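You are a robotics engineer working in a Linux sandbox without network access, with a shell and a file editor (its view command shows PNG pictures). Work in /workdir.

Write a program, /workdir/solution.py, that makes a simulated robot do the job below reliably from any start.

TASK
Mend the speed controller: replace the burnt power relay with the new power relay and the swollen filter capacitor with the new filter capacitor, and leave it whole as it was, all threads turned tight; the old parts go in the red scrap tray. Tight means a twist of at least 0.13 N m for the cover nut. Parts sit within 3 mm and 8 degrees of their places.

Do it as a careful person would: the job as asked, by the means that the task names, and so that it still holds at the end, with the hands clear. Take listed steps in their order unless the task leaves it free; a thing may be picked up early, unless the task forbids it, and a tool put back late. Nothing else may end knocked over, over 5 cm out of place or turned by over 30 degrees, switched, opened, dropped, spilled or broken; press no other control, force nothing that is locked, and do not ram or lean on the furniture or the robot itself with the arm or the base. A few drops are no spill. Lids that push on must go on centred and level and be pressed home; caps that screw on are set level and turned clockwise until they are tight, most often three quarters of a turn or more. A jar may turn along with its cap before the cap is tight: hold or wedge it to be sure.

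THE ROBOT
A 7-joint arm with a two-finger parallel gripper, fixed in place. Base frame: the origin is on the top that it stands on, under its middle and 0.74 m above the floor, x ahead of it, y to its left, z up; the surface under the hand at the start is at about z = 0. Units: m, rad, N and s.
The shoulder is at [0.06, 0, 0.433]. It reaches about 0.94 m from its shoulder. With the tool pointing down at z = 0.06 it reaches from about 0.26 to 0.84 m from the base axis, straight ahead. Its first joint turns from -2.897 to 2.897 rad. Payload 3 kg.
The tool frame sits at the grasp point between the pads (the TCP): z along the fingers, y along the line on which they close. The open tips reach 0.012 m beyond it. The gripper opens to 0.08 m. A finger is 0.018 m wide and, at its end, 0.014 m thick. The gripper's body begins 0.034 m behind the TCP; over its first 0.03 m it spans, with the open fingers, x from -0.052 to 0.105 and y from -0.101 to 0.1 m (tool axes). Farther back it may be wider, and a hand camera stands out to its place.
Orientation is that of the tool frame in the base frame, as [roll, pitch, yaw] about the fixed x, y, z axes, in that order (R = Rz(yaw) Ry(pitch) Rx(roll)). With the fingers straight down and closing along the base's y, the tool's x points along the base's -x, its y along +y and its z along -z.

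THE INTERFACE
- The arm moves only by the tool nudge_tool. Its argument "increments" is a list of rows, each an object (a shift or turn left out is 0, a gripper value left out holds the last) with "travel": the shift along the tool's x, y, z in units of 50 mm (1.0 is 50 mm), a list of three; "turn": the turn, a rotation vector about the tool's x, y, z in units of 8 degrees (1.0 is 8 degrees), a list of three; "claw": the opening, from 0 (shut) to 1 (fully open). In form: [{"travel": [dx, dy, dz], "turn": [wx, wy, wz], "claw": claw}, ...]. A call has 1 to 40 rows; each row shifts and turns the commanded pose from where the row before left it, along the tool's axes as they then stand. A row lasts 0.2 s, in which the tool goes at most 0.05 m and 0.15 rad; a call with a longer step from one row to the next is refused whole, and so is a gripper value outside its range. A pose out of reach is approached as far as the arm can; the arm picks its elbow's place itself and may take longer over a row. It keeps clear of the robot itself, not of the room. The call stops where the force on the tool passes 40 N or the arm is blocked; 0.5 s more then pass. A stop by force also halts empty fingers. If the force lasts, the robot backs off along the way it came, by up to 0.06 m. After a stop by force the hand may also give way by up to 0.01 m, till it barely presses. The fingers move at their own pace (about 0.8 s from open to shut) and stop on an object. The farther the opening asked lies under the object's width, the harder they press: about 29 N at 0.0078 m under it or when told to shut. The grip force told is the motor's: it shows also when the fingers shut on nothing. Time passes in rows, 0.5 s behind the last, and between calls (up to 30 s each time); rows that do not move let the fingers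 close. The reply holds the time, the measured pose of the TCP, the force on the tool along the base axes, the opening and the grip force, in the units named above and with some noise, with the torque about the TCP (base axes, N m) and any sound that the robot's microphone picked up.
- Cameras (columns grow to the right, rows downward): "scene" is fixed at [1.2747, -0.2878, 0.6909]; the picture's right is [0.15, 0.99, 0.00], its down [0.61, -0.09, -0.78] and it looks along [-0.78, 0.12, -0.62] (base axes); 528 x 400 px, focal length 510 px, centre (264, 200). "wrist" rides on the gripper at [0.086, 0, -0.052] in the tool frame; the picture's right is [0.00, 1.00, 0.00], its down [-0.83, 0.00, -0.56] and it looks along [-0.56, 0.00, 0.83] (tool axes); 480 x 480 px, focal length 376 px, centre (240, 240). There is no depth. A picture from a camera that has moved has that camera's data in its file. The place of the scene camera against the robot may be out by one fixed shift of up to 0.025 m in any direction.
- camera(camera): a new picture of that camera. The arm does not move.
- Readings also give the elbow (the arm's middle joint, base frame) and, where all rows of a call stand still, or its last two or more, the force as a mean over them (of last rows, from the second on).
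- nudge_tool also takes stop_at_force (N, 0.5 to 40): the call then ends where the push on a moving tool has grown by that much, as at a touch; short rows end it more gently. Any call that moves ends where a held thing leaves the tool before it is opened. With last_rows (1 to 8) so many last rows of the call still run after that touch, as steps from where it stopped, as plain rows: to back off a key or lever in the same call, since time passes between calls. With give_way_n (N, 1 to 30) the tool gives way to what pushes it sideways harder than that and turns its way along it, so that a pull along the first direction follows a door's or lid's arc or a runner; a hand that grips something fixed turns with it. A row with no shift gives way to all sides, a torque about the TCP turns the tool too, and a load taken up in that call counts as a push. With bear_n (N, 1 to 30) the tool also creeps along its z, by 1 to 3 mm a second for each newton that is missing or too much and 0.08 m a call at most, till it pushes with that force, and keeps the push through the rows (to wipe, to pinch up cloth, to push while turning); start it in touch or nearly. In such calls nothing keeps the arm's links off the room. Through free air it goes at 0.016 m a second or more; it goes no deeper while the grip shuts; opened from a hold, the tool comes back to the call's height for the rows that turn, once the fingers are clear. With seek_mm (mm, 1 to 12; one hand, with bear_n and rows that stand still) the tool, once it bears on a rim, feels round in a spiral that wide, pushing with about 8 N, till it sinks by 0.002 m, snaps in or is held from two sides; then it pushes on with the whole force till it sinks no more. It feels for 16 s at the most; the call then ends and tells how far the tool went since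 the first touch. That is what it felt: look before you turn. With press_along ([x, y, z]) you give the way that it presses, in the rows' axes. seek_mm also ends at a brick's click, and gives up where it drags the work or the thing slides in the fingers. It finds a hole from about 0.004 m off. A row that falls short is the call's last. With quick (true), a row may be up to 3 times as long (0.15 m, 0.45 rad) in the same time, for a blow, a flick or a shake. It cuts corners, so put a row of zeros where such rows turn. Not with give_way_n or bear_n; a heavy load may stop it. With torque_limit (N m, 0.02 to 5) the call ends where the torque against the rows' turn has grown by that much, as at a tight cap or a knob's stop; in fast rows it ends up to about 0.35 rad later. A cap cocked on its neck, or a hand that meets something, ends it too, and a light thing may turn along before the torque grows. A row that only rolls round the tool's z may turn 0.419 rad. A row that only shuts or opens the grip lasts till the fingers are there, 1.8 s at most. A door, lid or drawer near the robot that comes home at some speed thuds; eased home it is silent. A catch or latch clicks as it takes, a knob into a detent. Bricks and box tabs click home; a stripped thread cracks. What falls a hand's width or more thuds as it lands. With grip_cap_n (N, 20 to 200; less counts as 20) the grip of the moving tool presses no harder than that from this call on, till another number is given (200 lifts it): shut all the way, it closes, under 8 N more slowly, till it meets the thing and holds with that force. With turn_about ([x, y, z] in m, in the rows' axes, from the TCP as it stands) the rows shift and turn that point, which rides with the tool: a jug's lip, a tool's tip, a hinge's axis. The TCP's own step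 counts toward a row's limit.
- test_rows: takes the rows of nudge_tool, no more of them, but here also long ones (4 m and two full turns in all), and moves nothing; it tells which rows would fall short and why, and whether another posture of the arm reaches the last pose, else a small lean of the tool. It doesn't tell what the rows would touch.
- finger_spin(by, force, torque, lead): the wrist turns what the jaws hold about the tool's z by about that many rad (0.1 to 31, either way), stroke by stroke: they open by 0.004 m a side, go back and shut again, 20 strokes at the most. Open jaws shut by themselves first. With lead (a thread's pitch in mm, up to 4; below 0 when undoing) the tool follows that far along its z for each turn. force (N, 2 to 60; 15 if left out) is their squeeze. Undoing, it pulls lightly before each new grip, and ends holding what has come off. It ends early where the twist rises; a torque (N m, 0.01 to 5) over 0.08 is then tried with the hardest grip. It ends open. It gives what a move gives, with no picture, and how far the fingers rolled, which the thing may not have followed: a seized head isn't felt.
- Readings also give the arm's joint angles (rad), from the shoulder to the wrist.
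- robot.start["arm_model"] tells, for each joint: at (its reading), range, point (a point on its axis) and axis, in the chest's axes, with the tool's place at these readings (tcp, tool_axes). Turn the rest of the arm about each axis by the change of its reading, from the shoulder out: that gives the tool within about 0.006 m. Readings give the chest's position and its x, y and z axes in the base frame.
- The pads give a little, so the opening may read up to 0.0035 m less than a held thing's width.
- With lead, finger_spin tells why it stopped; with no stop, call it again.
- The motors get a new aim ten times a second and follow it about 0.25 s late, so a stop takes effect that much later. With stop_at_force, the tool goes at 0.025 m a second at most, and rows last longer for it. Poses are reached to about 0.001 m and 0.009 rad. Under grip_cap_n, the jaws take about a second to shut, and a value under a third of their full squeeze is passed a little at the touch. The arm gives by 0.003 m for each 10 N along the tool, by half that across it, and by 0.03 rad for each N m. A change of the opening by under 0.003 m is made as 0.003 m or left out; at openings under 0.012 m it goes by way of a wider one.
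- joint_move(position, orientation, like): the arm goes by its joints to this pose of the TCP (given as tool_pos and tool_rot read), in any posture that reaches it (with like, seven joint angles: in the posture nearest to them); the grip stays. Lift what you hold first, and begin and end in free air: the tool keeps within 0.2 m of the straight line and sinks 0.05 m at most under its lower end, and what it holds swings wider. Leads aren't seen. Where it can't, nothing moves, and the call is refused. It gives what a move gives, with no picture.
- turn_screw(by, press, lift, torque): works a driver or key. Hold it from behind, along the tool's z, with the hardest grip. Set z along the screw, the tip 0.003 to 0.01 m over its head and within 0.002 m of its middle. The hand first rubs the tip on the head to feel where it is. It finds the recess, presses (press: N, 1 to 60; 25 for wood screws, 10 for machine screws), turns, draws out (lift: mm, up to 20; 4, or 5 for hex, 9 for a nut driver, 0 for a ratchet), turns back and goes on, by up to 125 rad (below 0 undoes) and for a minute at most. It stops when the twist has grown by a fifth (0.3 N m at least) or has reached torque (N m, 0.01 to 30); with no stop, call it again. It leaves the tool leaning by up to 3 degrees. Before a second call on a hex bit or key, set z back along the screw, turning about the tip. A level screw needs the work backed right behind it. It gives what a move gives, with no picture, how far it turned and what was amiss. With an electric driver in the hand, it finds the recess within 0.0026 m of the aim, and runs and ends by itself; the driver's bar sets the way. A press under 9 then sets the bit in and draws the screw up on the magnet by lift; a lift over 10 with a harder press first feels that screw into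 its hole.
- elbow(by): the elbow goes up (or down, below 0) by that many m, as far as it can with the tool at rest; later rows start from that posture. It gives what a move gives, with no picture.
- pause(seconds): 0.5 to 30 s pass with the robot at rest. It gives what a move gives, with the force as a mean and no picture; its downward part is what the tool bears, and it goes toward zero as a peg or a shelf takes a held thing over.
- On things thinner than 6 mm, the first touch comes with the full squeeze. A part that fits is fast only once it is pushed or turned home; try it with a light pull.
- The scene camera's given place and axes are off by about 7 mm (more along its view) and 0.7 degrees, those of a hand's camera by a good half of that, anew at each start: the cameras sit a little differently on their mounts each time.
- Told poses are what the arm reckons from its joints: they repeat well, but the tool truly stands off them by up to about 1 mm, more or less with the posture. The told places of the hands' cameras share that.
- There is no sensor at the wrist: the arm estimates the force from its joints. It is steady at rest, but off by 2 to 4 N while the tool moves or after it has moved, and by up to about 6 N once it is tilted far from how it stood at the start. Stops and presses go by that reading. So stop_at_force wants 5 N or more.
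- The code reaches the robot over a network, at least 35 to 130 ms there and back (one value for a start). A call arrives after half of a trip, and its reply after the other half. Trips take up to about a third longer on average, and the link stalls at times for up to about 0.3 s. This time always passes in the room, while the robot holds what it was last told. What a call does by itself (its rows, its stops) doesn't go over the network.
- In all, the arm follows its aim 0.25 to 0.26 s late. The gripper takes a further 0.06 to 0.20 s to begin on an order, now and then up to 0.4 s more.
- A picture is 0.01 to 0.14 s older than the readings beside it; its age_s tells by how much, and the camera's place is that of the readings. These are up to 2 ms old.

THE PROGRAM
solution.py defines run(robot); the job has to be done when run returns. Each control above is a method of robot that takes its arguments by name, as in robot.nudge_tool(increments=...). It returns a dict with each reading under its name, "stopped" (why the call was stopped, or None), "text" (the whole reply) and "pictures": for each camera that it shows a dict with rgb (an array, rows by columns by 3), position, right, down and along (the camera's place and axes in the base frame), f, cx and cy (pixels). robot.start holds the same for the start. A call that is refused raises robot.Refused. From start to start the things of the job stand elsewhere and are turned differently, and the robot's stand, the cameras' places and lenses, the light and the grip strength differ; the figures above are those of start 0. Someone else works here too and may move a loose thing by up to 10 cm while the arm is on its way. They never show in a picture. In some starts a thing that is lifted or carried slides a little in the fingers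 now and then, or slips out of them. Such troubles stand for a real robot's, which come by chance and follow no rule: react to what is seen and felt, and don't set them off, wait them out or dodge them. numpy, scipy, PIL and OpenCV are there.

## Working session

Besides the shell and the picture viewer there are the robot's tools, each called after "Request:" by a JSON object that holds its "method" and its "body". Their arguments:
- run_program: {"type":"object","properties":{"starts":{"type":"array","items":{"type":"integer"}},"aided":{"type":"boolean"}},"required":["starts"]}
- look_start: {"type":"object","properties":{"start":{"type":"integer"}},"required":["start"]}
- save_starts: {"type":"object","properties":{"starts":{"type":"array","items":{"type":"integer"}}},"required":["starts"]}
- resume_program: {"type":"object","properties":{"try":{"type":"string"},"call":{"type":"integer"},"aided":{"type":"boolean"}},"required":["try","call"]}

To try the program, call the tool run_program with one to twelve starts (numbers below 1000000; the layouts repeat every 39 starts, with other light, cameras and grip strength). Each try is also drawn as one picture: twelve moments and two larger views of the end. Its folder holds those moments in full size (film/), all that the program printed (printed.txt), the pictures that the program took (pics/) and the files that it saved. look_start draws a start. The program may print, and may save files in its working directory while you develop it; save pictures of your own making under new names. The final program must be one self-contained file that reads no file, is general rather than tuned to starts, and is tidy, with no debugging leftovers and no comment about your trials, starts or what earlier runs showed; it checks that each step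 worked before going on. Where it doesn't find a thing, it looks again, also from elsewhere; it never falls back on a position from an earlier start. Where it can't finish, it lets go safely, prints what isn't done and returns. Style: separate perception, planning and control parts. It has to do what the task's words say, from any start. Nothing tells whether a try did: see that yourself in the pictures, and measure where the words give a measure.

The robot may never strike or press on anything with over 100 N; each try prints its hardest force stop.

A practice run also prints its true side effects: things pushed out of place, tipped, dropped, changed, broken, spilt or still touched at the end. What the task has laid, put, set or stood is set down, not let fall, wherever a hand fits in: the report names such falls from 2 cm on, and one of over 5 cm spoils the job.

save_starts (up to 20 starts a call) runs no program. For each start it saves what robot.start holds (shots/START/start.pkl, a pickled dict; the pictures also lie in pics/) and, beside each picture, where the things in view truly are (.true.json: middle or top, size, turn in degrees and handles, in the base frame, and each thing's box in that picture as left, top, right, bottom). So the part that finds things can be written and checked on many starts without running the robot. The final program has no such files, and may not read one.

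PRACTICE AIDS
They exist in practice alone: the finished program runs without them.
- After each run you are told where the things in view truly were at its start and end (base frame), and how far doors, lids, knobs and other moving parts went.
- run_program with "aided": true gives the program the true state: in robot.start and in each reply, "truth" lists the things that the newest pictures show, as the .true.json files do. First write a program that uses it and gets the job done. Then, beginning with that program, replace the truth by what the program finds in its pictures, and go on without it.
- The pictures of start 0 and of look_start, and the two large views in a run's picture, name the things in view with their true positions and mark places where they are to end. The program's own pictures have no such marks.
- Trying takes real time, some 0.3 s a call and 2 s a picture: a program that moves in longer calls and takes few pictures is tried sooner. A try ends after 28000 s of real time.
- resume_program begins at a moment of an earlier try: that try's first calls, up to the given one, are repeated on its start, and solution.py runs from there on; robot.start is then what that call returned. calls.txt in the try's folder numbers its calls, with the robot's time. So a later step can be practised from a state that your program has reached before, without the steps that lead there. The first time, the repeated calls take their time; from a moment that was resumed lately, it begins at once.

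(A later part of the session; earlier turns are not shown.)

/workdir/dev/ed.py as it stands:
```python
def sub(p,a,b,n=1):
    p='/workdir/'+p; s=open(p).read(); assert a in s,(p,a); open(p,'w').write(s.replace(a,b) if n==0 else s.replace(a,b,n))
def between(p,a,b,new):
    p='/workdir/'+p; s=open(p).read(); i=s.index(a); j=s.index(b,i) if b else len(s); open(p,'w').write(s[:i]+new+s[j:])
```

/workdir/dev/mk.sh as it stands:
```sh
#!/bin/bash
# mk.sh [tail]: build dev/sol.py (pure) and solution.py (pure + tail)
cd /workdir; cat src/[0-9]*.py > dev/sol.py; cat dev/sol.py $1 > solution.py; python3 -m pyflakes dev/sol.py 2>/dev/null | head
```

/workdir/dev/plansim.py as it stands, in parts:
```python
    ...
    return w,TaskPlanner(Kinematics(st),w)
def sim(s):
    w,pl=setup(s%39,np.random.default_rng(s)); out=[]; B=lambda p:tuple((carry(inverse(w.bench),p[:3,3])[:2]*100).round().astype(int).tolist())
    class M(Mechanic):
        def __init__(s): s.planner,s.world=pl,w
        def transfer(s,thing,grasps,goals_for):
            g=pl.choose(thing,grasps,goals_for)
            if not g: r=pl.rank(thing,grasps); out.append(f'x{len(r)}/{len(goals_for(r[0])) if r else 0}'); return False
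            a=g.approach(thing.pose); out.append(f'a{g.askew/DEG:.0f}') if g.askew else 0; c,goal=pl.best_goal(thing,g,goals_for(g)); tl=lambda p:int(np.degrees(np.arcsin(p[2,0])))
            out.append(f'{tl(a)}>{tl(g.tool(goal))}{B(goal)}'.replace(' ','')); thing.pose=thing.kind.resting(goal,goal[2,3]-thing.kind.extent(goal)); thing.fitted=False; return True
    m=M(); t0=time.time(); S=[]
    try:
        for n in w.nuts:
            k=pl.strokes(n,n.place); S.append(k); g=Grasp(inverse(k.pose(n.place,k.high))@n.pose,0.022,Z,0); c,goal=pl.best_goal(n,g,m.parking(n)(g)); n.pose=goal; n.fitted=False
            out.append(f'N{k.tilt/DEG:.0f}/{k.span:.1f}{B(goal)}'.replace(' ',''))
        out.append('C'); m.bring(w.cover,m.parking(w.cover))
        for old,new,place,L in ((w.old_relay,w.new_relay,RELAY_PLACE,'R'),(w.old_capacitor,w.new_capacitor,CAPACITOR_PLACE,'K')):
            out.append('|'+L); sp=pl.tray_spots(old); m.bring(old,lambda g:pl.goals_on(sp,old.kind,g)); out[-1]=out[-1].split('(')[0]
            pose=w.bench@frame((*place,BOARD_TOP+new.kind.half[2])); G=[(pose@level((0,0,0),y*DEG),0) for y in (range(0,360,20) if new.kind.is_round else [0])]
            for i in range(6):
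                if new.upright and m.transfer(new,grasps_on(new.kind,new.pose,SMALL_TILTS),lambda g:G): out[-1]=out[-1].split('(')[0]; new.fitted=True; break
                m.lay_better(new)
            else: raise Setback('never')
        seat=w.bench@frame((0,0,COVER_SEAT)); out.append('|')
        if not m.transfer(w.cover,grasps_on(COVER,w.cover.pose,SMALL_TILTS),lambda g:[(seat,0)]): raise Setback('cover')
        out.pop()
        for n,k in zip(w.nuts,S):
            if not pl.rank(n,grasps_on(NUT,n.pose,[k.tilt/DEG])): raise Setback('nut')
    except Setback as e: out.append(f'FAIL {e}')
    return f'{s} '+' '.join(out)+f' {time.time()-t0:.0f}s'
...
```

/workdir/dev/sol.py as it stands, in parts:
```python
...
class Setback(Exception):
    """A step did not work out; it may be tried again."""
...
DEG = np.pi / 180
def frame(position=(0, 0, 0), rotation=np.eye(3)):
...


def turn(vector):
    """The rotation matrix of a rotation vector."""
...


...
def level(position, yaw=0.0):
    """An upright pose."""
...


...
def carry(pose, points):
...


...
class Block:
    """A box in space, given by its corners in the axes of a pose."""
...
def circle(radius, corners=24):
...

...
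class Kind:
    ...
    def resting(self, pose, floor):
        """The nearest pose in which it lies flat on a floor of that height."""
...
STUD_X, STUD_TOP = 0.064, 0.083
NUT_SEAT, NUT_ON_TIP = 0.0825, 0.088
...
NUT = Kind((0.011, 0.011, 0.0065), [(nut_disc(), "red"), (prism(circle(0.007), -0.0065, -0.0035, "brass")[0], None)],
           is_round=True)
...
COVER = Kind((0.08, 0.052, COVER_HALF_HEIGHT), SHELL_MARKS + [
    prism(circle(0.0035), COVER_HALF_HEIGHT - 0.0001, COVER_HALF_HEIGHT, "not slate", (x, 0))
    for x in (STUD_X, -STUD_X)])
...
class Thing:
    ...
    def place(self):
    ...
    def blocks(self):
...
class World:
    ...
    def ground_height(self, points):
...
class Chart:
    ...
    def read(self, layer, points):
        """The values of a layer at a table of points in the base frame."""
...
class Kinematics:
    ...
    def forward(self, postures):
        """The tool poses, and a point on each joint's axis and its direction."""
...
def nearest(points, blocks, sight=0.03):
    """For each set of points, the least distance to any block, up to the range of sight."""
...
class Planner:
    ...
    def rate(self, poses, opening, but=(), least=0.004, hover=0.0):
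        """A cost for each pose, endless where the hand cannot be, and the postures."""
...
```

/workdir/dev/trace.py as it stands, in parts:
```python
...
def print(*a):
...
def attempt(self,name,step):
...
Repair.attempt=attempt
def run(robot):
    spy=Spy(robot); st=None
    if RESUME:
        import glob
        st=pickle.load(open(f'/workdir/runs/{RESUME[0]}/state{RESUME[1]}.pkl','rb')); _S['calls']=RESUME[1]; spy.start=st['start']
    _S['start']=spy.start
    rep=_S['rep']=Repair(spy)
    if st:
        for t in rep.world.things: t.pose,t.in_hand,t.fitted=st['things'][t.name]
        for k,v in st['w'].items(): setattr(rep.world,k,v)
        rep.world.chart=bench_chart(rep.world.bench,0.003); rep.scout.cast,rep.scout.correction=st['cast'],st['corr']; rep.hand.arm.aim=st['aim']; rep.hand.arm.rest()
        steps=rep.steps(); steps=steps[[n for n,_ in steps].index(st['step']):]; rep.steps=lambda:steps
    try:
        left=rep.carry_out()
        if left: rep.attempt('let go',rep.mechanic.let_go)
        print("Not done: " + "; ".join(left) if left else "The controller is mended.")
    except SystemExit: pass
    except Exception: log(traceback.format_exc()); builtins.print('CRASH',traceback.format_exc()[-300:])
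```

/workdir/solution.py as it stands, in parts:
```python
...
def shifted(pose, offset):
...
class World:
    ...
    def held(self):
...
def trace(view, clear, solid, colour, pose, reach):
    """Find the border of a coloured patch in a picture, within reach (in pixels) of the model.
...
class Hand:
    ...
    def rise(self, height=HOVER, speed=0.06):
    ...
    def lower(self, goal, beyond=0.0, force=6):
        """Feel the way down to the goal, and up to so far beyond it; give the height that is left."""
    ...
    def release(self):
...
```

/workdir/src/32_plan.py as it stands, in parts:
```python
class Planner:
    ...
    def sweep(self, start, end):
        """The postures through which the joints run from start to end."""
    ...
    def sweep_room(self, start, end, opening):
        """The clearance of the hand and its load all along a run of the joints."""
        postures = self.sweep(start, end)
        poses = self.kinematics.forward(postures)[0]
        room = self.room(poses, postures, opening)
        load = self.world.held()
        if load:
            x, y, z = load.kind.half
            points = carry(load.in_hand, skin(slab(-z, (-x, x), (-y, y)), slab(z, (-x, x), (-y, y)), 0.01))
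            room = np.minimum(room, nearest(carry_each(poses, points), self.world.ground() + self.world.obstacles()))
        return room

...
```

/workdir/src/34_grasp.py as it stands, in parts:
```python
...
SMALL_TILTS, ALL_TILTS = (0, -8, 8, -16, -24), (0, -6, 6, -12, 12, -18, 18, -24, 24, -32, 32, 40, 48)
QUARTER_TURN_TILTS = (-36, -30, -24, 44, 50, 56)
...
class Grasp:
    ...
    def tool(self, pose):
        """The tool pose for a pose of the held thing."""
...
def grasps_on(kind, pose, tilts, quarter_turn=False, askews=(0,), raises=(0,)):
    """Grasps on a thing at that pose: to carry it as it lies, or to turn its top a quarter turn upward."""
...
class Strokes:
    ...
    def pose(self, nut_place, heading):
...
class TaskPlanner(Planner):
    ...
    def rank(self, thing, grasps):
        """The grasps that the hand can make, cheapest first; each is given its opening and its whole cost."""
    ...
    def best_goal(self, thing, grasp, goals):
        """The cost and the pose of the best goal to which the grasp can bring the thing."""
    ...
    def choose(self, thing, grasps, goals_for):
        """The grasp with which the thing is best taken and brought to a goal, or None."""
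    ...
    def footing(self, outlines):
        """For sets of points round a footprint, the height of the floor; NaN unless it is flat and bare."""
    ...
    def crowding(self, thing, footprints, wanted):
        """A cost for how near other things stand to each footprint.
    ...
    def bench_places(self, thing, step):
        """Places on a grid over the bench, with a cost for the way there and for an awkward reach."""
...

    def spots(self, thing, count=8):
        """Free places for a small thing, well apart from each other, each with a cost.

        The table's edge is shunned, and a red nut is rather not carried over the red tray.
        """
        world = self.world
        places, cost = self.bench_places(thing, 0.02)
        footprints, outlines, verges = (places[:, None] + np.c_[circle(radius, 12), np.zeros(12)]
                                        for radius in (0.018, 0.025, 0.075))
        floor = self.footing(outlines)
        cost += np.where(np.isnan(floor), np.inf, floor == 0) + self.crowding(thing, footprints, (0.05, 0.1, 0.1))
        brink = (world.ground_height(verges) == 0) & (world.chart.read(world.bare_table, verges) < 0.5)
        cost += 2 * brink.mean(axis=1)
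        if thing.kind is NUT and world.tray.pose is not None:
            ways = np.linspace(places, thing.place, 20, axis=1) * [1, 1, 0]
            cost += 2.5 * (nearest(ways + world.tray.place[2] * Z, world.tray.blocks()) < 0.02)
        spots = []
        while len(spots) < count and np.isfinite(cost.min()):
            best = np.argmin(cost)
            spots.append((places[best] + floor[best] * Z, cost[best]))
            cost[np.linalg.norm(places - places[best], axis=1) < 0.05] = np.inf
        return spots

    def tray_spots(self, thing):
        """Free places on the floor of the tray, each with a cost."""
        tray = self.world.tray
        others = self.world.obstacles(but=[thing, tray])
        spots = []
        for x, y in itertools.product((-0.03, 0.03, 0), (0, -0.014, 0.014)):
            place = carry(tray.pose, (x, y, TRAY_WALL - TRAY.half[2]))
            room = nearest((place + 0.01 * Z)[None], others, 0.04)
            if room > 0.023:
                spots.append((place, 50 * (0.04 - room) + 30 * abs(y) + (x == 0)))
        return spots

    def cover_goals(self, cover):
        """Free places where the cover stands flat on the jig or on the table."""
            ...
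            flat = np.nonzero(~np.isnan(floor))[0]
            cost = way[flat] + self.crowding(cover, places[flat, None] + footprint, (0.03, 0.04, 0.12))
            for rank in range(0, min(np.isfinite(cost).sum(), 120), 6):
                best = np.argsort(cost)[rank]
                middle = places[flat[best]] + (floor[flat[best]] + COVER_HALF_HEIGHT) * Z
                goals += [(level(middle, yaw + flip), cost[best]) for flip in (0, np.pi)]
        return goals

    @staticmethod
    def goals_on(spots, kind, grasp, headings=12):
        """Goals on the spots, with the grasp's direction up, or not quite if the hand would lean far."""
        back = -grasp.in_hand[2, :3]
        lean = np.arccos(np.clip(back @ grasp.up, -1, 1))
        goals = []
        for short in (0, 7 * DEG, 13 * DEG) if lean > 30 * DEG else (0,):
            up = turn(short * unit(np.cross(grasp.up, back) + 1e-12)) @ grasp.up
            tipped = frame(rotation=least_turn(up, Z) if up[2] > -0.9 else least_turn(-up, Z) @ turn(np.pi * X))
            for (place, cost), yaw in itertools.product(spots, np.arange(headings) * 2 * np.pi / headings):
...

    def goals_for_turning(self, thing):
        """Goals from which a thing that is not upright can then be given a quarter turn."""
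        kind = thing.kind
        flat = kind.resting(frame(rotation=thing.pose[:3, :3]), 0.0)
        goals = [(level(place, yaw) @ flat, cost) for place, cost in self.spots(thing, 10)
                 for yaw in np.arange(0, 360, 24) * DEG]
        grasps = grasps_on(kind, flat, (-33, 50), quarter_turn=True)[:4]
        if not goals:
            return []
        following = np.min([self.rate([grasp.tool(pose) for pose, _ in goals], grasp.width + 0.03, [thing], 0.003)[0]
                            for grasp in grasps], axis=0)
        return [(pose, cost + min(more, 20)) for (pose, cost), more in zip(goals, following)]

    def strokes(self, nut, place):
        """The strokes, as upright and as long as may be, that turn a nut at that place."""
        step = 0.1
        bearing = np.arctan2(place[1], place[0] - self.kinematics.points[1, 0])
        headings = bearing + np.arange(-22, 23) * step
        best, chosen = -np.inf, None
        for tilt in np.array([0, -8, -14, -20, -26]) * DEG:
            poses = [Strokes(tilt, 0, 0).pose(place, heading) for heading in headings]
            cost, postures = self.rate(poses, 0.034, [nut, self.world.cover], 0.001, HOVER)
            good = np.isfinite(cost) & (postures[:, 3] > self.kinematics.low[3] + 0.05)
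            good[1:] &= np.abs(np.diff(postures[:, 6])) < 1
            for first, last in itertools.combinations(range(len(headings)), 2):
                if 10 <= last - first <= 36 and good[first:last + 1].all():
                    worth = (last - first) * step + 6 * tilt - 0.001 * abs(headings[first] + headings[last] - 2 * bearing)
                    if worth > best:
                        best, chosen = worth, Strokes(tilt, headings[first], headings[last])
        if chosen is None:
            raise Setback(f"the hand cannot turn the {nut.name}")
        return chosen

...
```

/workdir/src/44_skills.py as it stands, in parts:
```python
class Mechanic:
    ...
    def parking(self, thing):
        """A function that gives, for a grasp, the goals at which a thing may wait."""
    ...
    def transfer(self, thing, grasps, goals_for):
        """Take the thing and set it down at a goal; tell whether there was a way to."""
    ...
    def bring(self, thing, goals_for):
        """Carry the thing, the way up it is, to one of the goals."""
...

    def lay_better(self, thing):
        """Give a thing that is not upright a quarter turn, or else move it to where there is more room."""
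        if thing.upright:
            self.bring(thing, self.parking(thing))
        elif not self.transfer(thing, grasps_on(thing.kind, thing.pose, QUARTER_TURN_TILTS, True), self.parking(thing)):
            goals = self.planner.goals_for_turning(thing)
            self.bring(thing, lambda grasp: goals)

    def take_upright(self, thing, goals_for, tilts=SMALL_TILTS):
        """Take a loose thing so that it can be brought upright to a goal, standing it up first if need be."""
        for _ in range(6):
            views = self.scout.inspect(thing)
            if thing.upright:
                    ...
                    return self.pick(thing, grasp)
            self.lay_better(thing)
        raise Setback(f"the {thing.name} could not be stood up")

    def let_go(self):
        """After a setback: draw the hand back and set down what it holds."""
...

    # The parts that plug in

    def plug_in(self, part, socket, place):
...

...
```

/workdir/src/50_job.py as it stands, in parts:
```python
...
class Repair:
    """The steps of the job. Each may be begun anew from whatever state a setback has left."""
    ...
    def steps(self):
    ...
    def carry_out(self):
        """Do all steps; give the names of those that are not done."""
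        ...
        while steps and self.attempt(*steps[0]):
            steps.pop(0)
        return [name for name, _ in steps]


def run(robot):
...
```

```bash
cd /workdir/dev; python - <<'E'
from ed import *
sub('src/32_plan.py','''        """The clearance of the hand and its load all along a run of the joints."""
        postures = self.sweep(start, end)
        poses = self.kinematics.forward(postures)[0]
        room = self.room(poses, postures, opening)
''','''        """The clearance of the hand and its load all along a run of the joints; a deep dip counts as a tight spot."""
        postures = self.sweep(start, end)
        poses = self.kinematics.forward(postures)[0]
        dip = poses[[0, -1], 2, 3].min() - poses[:, 2, 3]
        room = np.minimum(self.room(poses, postures, opening), np.maximum(0.004, 0.052 - dip))
''')
E
./mk.sh; python t6.py | sed -n 11,22p; time python plansim.py $(seq 0 38) | cut -c1-190
```

```text
6 269 new relay 2.2220238674674824
  from [ 0.642 -0.184  0.06 ] [ 0.334  0.995 -0.568  2.061 -0.042 -0.082  1.15 ] 
  to   [ 0.642 -0.184  0.135] [ 0.382  0.793 -0.64   2.162 -0.153  0.003  1.168] dev 0.002 sink 0.0 room 0.03
  from [ 0.642 -0.184  0.135] [ 0.382  0.793 -0.64   2.162 -0.153  0.003  1.168] 
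  to   [ 0.631 -0.142  0.135] [-0.26   0.614  0.015  2.047 -0.018  0.481 -0.308] dev 0.03 sink 0.028 room 0.0243
  from [ 0.631 -0.142  0.135] [-0.26   0.614  0.015  2.047 -0.018  0.481 -0.308] 
  to   [ 0.649 -0.183  0.135] [-0.084  0.912  0.     1.546 -0.845  1.315 -0.634] dev 0.025 sink 0.025 room 0.0275
  from [ 0.649 -0.183  0.135] [-0.084  0.912  0.     1.546 -0.845  1.315 -0.634] 
  to   [ 0.649 -0.183  0.063] [-0.082  1.081 -0.008  1.436 -0.854  1.271 -0.592] dev 0.001 sink 0.0 room 0.03
6 283 new relay 2.1223782617478824
  from [ 0.716 -0.448  0.311] [-0.678  0.774  0.003  1.332  0.7    0.83   1.689] 
  to   [ 0.648 -0.182  0.062] [-0.081  1.081 -0.008  1.439 -0.854  1.268 -0.582] dev 0.027 sink 0.0 room 0.03
0 N0/3.6(14,-9) N0/3.6(4,-17) C 0>0(38,-12) |R 0>0 x0/0 0>0(12,-17) -29>53(8,-9) 0>0 |K 0>0 -29>53(22,-9) 0>0 | 7s
1 N0/3.6(14,-9) N-8/1.4(38,-13) C 0>0(39,1) |R 0>0 x0/0 x0/0 a14 0>0(14,-17) 43>-33(20,-7) 0>0 |K 0>0 -29>53(24,-9) 0>0 | 10s
2 N0/3.6(14,-9) N0/3.6(10,-17) C 0>0(41,-11) |R 0>0 x0/0 7>7(18,-17) -29>46(18,-17) 0>0 |K 0>0 43>-33(24,-9) 0>0 | 7s
3 N0/3.6(10,-17) N0/3.6(34,-11) C -8>-8(-15,0) |R 0>0 43>-33(12,-9) 0>0 |K 0>0 -23>53(20,-9) 0>0 | 6s
4 N0/3.6(6,-17) N0/3.6(-2,-17) C 0>0(39,9) |R 0>0 x0/0 0>0(-14,-9) -29>52(-14,-9) 0>0 |K 0>0 -29>53(18,-9) -7>-7 | 9s
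5 N0/3.6(14,7) N0/3.6(14,-9) C 0>0(38,-13) |R 0>0 -23>53(-4,-9) 0>0 |K 0>0 x0/0 -8>-7(18,-17) -29>53(20,-9) 0>0 | 10s
6 N0/3.6(18,-17) N0/3.6(10,-17) C 0>0(36,-13) |R 0>0 x0/0 0>0(12,-9) 50>-33(12,-9) 0>0 |K 0>0 x0/0 0>0(20,-9) -29>47(20,-9) 0>0 | 11s
7 N0/3.6(10,-17) N0/3.6(26,-9) C 0>0(36,-12) |R 0>0 x0/0 0>0(4,-9) 49>-32(10,-9) 0>0 |K 0>0 -29>53(18,-9) 0>0 | 9s
8 N0/3.6(18,-9) N-14/1.6(38,-11) C 0>0(37,3) |R -8>-8 -30>47(12,-9) x8/1 0>0(12,-9) -8>-8 |K 0>0 49>-32(24,-9) 0>0 | 9s
9 N0/3.6(8,-17) N-14/1.6(36,-11) C 0>0(37,3) |R 8>8 -24>53(14,-9) -7>-8 |K 0>0 x0/0 0>0(20,-9) 50>-33(20,-9) 0>0 | 7s
10 N0/3.6(8,-17) N0/3.6(26,-9) C 0>0(37,-12) |R 0>0 x0/0 x0/0 -5>-5(12,-9) 49>-33(12,-9) 0>0 |K 0>0 x0/0 0>0(18,-9) -29>53(18,-9) 0>0 | 14s
11 N0/3.6(16,-17) N0/3.6(34,-13) C 0>0(-16,2) |R 0>0 x0/0 x0/0 a28 0>0(12,-9) 49>-32(12,-9) 0>0 |K 8>8 0>0 | 12s
12 N0/3.6(16,-17) N-8/1.4(34,-9) C 0>0(38,5) |R 0>0 x0/0 x0/0 a28 12>12(14,-9) -29>47(14,-9) 0>0 |K 0>0 x0/0 0>0(22,-9) 49>-32(16,-9) 0>0 | 15s
13 N0/3.6(14,-17) N-20/1.6(36,-7) C 0>0(37,6) |R 8>8 x0/0 0>0(12,-9) -30>47(12,-9) -7>-7 |K 0>0 0>0 | 8s
14 N0/3.6(6,-17) N0/3.6(-2,-17) C 0>0(-18,-5) |R 0>0 x0/0 x0/0 23>24(26,-9) 50>-32(26,-9) 0>0 |K 8>8 -29>53(18,-9) 0>0 | 14s
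15 N0/3.6(6,-17) N0/3.6(-4,-17) C -8>-8(36,-13) |R 0>0 x0/0 0>0(-14,-9) -29>52(-14,-9) 0>0 |K 0>0 -29>53(18,-9) 0>0 | 8s
16 N0/3.6(6,-17) N0/3.6(34,-11) C -16>-16(-19,4) |R 0>0 -23>53(12,-9) 0>0 |K 0>0 -29>53(20,-9) 0>0 | 5s
17 N0/3.6(-16,5) N0/3.6(-16,-3) C x10/4 FAIL the hand finds no way to move the cover 1s
18 N0/3.6(14,-9) N-8/1.4(36,-9) C 0>0(37,5) |R 0>0 x0/0 7>7(14,-17) 43>-32(40,-15) 0>0 |K 0>0 -30>53(22,-9) 0>0 | 8s
19 N0/3.6(18,-9) N0/3.6(24,-7) C 0>0(39,9) |R 0>0 x0/0 7>7(-14,-9) 49>-33(-14,-9) 0>0 |K 0>0 -30>53(12,-9) 0>0 | 9s
20 N0/3.6(6,-17) N0/3.6(-2,-17) C 0>0(-16,2) |R 0>0 x0/0 x0/0 a-28 0>0(12,-9) 49>-32(26,-7) 0>0 |K 0>0 -23>53(20,-9) 0>0 | 13s
21 N0/3.6(14,-9) N-14/1.6(30,-17) C 0>0(39,-12) |R -8>-8 x0/0 x0/0 a-28 0>0(26,7) -35>40(26,7) 7>7 |K 0>0 -30>47(18,-17) 0>0 | 12s
22 N0/3.6(14,-9) N0/3.6(34,-17) C 0>0(39,-4) |R 0>0 x0/0 0>0(8,-9) -35>40(8,-9) 0>0 |K 0>0 x0/0 0>0(22,-17) -29>53(26,-9) 0>0 | 10s
23 N0/3.6(14,-17) N-8/1.4(34,-9) C 0>0(37,3) |R 0>0 x0/0 0>0(12,-9) -29>46(12,-9) 0>0 |K 0>0 -29>53(20,-9) 0>0 | 8s
24 N0/3.6(14,-17) N-8/1.8(34,-9) C 0>0(42,-11) |R 0>0 x0/0 x0/0 6>5(12,-9) -29>46(12,-9) 0>0 |K 0>0 0>0 | 7s
25 N0/3.6(6,-17) N0/3.6(14,-17) C 0>0(36,-13) |R 0>0 x0/0 x0/0 a14 0>0(12,-9) 43>-33(12,-9) 0>0 |K 0>0 0>0 | 8s
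26 N0/3.6(14,-9) N0/3.6(4,-17) C 0>0(39,-13) |R 0>0 x0/0 0>0(8,-9) -35>53(8,-9) 0>0 |K 0>0 50>-32(22,-9) 0>0 | 9s
27 N0/3.6(0,-17) N0/3.6(-14,7) C 0>0(-22,1) |R 0>0 x0/0 -8>-8(-8,-9) 50>-32(-2,-9) 0>0 |K 0>0 x0/0 -8>-8(18,-9) -29>53(18,-9) 0>0 | 14s
28 N0/3.6(16,-9) N-8/2.6(36,-11) C 0>0(37,6) |R 0>0 x0/0 0>0(12,-17) -29>53(10,-9) 0>0 |K 0>0 -29>53(24,-9) 0>0 | 9s
29 N0/3.6(12,-9) N0/3.6(34,-15) C 0>0(39,-3) |R 0>0 x0/0 8>8(16,-17) 44>-33(12,-17) 0>0 |K 0>0 x0/0 0>0(20,-9) 49>-32(18,-9) 0>0 | 11s
30 N0/3.6(14,-9) N0/3.6(6,-17) C 0>0(41,-12) |R 0>0 x0/0 7>7(8,-9) 43>-32(8,-9) 0>0 |K 0>0 43>-33(24,-9) 0>0 | 7s
31 N0/3.6(16,-7) N0/3.6(36,-9) C 0>0(39,4) |R 0>0 x0/0 0>0(10,-9) 49>-32(10,-9) 0>0 |K 0>0 x0/0 0>0(24,-9) 49>-33(24,-9) 0>0 | 12s
32 N0/3.6(6,-17) N0/3.6(34,-11) C -16>-16(-19,4) |R 0>0 -29>46(14,-7) 0>0 |K 0>0 -23>53(20,-9) 0>0 | 7s
33 N0/3.6(14,-9) N0/3.6(4,-17) C 0>0(36,-12) |R 0>0 x0/0 0>0(12,-17) -29>53(8,-9) 0>0 |K 0>0 x0/0 0>0(20,-9) -35>54(20,-9) 0>0 | 12s
34 N0/3.6(6,-17) N0/3.6(34,-11) C 0>0(42,-6) |R 0>0 x0/0 0>0(12,-9) 50>-32(26,-9) 0>0 |K -8>-8 -23>53(18,-9) 0>0 | 8s
35 N0/3.6(14,-9) N0/3.6(10,-17) C 0>0(41,-12) |R 0>0 x0/0 x0/0 a-14 -17>-17(8,-9) -35>46(8,-9) 0>0 |K 0>0 x0/0 0>0(24,-9) -29>53(24,-9) 0>0 | 10s
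36 N0/3.6(18,-7) N-8/2.0(26,-7) C 0>0(37,-12) |R 0>0 x0/0 0>0(12,-9) -30>53(12,-9) 0>0 |K 0>0 -23>53(12,-9) 0>0 | 6s
37 N0/3.6(-16,5) N0/3.6(-16,-3) C x10/4 FAIL the hand finds no way to move the cover 2s
38 N0/3.6(6,-17) N0/3.6(-2,-17) C 0>0(-16,2) |R 0>0 -30>53(14,-9) 0>0 |K 0>0 -29>53(24,-9) -7>-7 | 6s
real	2m59.125s
user	5m51.300s
sys	0m2.005s
```

```bash
cd /workdir/dev; python - <<'E'
from ed import *
between('src/34_grasp.py','    def spots(self','    def tray_spots','''    def spots(self, thing, count=8):
        """Free places for a small thing, well apart from each other, each with a cost.

        The table's edge is shunned, room is left for the cover while it is still to come off,
        and a red nut is rather not carried over the red tray.
        """
        world = self.world
        places, cost = self.bench_places(thing, 0.02)
        footprints, outlines, verges = (places[:, None] + np.c_[circle(radius, 12), np.zeros(12)]
                                        for radius in (0.018, 0.025, 0.075))
        floor = self.footing(outlines)
        cost += np.where(np.isnan(floor), np.inf, floor == 0) + self.crowding(thing, footprints, (0.05, 0.1, 0.1))
        brink = (world.ground_height(verges) == 0) & (world.chart.read(world.bare_table, verges) < 0.5)
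        cost += 2 * brink.mean(axis=1)
        if world.cover.fitted and world.old_relay.fitted:
            cost += 6 * (nearest(footprints + 0.015 * Z, self.cover_berth()) < 0.025)
        if thing.kind is NUT and world.tray.pose is not None:
            ways = np.linspace(places, thing.place, 20, axis=1) * [1, 1, 0]
            cost += 2.5 * (nearest(ways + world.tray.place[2] * Z, world.tray.blocks()) < 0.02)
        spots = []
        while len(spots) < count and np.isfinite(cost.min()):
            best = np.argmin(cost)
            spots.append((places[best] + floor[best] * Z, cost[best]))
            cost[np.linalg.norm(places - places[best], axis=1) < 0.05] = np.inf
        return spots

''')
sub('src/34_grasp.py','''    @staticmethod
    def goals_on(''','''    def cover_berth(self):
        """A list with the room that the cover would take if it were set aside now."""
        cover = self.world.cover
        goals = self.cover_goals(cover)
        grasp = self.choose(cover, grasps_on(COVER, cover.pose, SMALL_TILTS), lambda grasp: goals)
        return [Block(self.best_goal(cover, grasp, goals)[1], -COVER.half, COVER.half)] if grasp else []

    @staticmethod
    def goals_on(''')
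E
./mk.sh; time python plansim.py 17 37 1 8 9 13 18 27 | cut -c1-190
```

```text
17 N0/3.6(-4,-17) N0/3.6(-12,-17) C 0>0(-16,2) |R 0>0 -29>53(12,-9) 0>0 |K 0>0 -23>53(12,-9) 0>0 | 14s
37 N0/3.6(4,-17) N0/3.6(-4,-17) C 0>0(-16,2) |R 0>0 -23>53(14,-9) 0>0 |K 8>8 x0/0 -8>-8(16,-9) 49>-32(16,-9) 0>0 | 14s
1 N0/3.6(14,-9) N-8/1.4(14,-17) C 0>0(41,-12) |R 0>0 x0/0 x0/0 a14 0>0(8,-9) 49>-32(20,-7) 0>0 |K 0>0 -29>53(24,-9) 0>0 | 15s
8 N0/3.6(18,-9) N-14/1.6(16,-17) C 0>0(41,-11) |R -8>-8 -30>47(12,-9) x8/1 0>0(12,-9) -8>-8 |K 0>0 x0/0 0>0(24,-9) 49>-32(24,-9) 0>0 | 13s
9 N0/3.6(8,-17) N-14/1.6(20,-7) C 0>0(40,-13) |R 8>8 -24>53(12,-9) x14/1 0>0(12,-9) x8/1 0>0(12,-9) x8/1 0>0(12,-9) x8/1 0>0(12,-9) x8/1 0>0(12,-9) FAIL never 9s
13 N0/3.6(14,-17) N-20/1.6(26,-17) C 0>0(38,-13) |R 8>8 x0/0 0>0(12,-9) -30>47(12,-9) -7>-7 |K 0>0 0>0 | 8s
18 N0/3.6(14,-9) N-8/1.4(14,-17) C 0>0(40,-13) |R 0>0 x0/0 7>7(34,7) -29>46(34,7) 0>0 |K 0>0 x0/0 0>0(22,-9) 50>-32(22,-9) 0>0 | 15s
27 N0/3.6(0,-17) N0/3.6(-8,-17) C 0>0(-22,0) |R 0>0 x0/0 8>8(-8,-9) 50>-32(-2,-9) 0>0 |K 0>0 x0/0 -8>-8(18,-9) -29>53(18,-9) 0>0 | 16s
real	0m53.398s
user	1m42.442s
sys	0m1.042s
```

```bash
cd /workdir/dev; python - <<'E'
from ed import *
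between('src/34_grasp.py','    def goals_for_turning','    def strokes(','''    def serving(self, thing, grasps, goals_for):
        """Those grasps with which the thing could be brought to a goal, best first."""
        costs = [grasp.cost + self.best_goal(thing, grasp, goals_for(grasp))[0] for grasp in grasps]
        return [grasps[index] for index in np.argsort(costs) if np.isfinite(costs[index])]

    def staging_goals(self, thing, grasps):
        """Goals at which the thing, the way up it is, would lie well for one of these grasps."""
        if thing.kind is COVER:
            goals = self.cover_goals(thing)
        else:
            flat = thing.kind.resting(frame(rotation=thing.pose[:3, :3]), 0.0)
            goals = [(level(place, yaw) @ flat, cost) for place, cost in self.spots(thing, 10)
                     for yaw in np.arange(0, 360, 24) * DEG]
        if not goals or not grasps:
            return []
        following = np.min([self.rate([grasp.tool(pose) for pose, _ in goals], grasp.width + 0.03, [thing], 0.003)[0]
                            for grasp in grasps[:4]], axis=0)
        return [(pose, cost + min(more, 20)) for (pose, cost), more in zip(goals, following)]

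''')
between('src/44_skills.py','    def lay_better','    def take_upright','''    def lay_better(self, thing, goals_for, tilts):
        """Give a thing that is not upright a quarter turn, or else move it to where the next grasp is easier."""
        kind, flat = thing.kind, thing.kind.resting(thing.pose, 0.0)
        if thing.upright:
            following = self.planner.serving(thing, grasps_on(kind, flat, tilts), goals_for)
        elif self.transfer(thing, grasps_on(kind, thing.pose, QUARTER_TURN_TILTS, True), self.parking(thing)):
            return
        else:
            following = grasps_on(kind, flat, (-33, 50), quarter_turn=True)
        goals = self.planner.staging_goals(thing, following)
        self.bring(thing, lambda grasp: goals)

''')
sub('src/44_skills.py','self.lay_better(thing)','self.lay_better(thing, goals_for, tilts)')
sub('dev/plansim.py','m.lay_better(new)','m.lay_better(new,lambda g:G,SMALL_TILTS)')
sub('dev/plansim.py','''            if not pl.rank(n,grasps_on(NUT,n.pose,[k.tilt/DEG])): raise Setback('nut')
''','''            if FLIP: n.pose=NUT.resting(n.pose@frame(rotation=turn(np.pi*X)),n.place[2]-0.0065)
            w.cover.pose=seat; w.cover.fitted=True; w.old_relay.fitted=False; tip=carry(w.bench,((STUD_X if n is w.nuts[0] else -STUD_X),0,NUT_ON_TIP))
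            seats=lambda g:[(level(tip,k.high-np.arctan2(-g.in_hand[1,0],g.in_hand[1,1])),0)]; out.append('|n')
            for i in range(6):
                if n.upright and m.transfer(n,grasps_on(NUT,n.pose,[k.tilt/DEG]),seats): out[-1]=out[-1].split('(')[0]; n.fitted=True; break
                m.lay_better(n,seats,[k.tilt/DEG])
            else: raise Setback('nut')
''')
sub('dev/plansim.py','def sim(s):','import os; FLIP=os.environ.get("FLIP")\ndef sim(s):')
E
./mk.sh; time python plansim.py 8 9 | cut -c1-250;  FLIP=1 python plansim.py 0 3 8 9 13 17 | sed 's/ C .*| |n/ |n/' | cut -c1-250
```

```text
8 N0/3.6(18,-9) N-14/1.6(16,-17) C 0>0(41,-11) |R -8>-8 -30>47(12,-9) x8/1 0>0(12,-9) -8>-8 |K 0>0 x0/0 0>0(24,-9) 49>-32(24,-9) 0>0 | |n 0>0 |n -13>-14 15s
9 N0/3.6(8,-17) N-14/1.6(20,-7) C 0>0(40,-13) |R 8>8 -24>53(12,-9) x14/1 0>0(12,-9) 7>8 |K 0>0 x0/0 0>0(14,-9) 50>-33(14,-9) 0>0 | |n 0>0 |n -13>-13 15s
0 N0/3.6(14,-9) N0/3.6(4,-17) |n 50>-33(24,-9) x0/0 -8>-8(24,-9) -29>53(24,-9) 0>0 |n -24>53(18,-9) x0/0 0>0(20,-9) 50>-32(26,-9) 0>0 36s
3 N0/3.6(10,-17) N0/3.6(2,-17) |n -24>53(18,-9) x0/0 0>0(20,-9) 50>-33(20,-9) 0>0 |n -29>53(18,-9) x0/0 0>0(20,-9) 50>-33(26,-9) 0>0 35s
8 N0/3.6(18,-9) N-14/1.6(16,-17) |n -30>52(18,-9) x0/0 0>0(18,-9) 49>-32(18,-9) 0>0 |n -24>53(18,-9) x0/0 0>0(18,-9) 50>-33(24,-9) -14>-14 38s
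9 N0/3.6(8,-17) N-14/1.6(20,-7) |n -30>53(26,-9) -29>52(26,-9) 0>0 |n 49>-33(20,-9) x0/0 0>0(20,-9) 49>-32(20,-9) -13>-14 33s
13 N0/3.6(14,-17) N-20/1.6(26,-17) |n -24>52(20,-9) x0/0 0>0(20,-9) 50>-32(26,-9) 0>0 |n -24>53(26,-9) -29>53(26,-9) -19>-19 25s
17 N0/3.6(-4,-17) N0/3.6(-12,-17) |n 43>-32(2,-17) x0/0 0>0(26,-9) 49>-32(26,-9) 0>0 |n 43>-32(2,-17) -29>53(14,-9) 0>0 25s
real	0m15.890s
user	0m30.200s
sys	0m0.574s
```

```bash
cd /workdir/dev; python - <<'E'
from ed import *
sub('src/44_skills.py','''    # The parts that plug in
''','''    def give_up(self):
        """End with an empty hand: where no place for the load can be reached, set it down right below."""
        try:
            self.let_go()
        except Setback:
            if self.world.held():
                self.hand.lower(shifted(self.arm.aim, -self.arm.aim[2, 3] * Z))
                self.hand.release()
                self.hand.rise()

    # The parts that plug in
''')
between('src/50_job.py','def run(robot)',None,'''def run(robot):
    repair = Repair(robot)
    left = repair.carry_out()
    print("Not done: " + "; ".join(left) if left else "The controller is mended.")
''')
sub('src/50_job.py','''            steps.pop(0)
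''','''            steps.pop(0)
        if steps:
            self.attempt("let go", self.mechanic.give_up)
''')
sub('dev/trace.py','''        if left: rep.attempt('let go',rep.mechanic.let_go)
''','')
E
./mk.sh dev/trace.py; tail -3 ../solution.py
```

```text
        print("Not done: " + "; ".join(left) if left else "The controller is mended.")
    except SystemExit: pass
    except Exception: log(traceback.format_exc()); builtins.print('CRASH',traceback.format_exc()[-300:])
```

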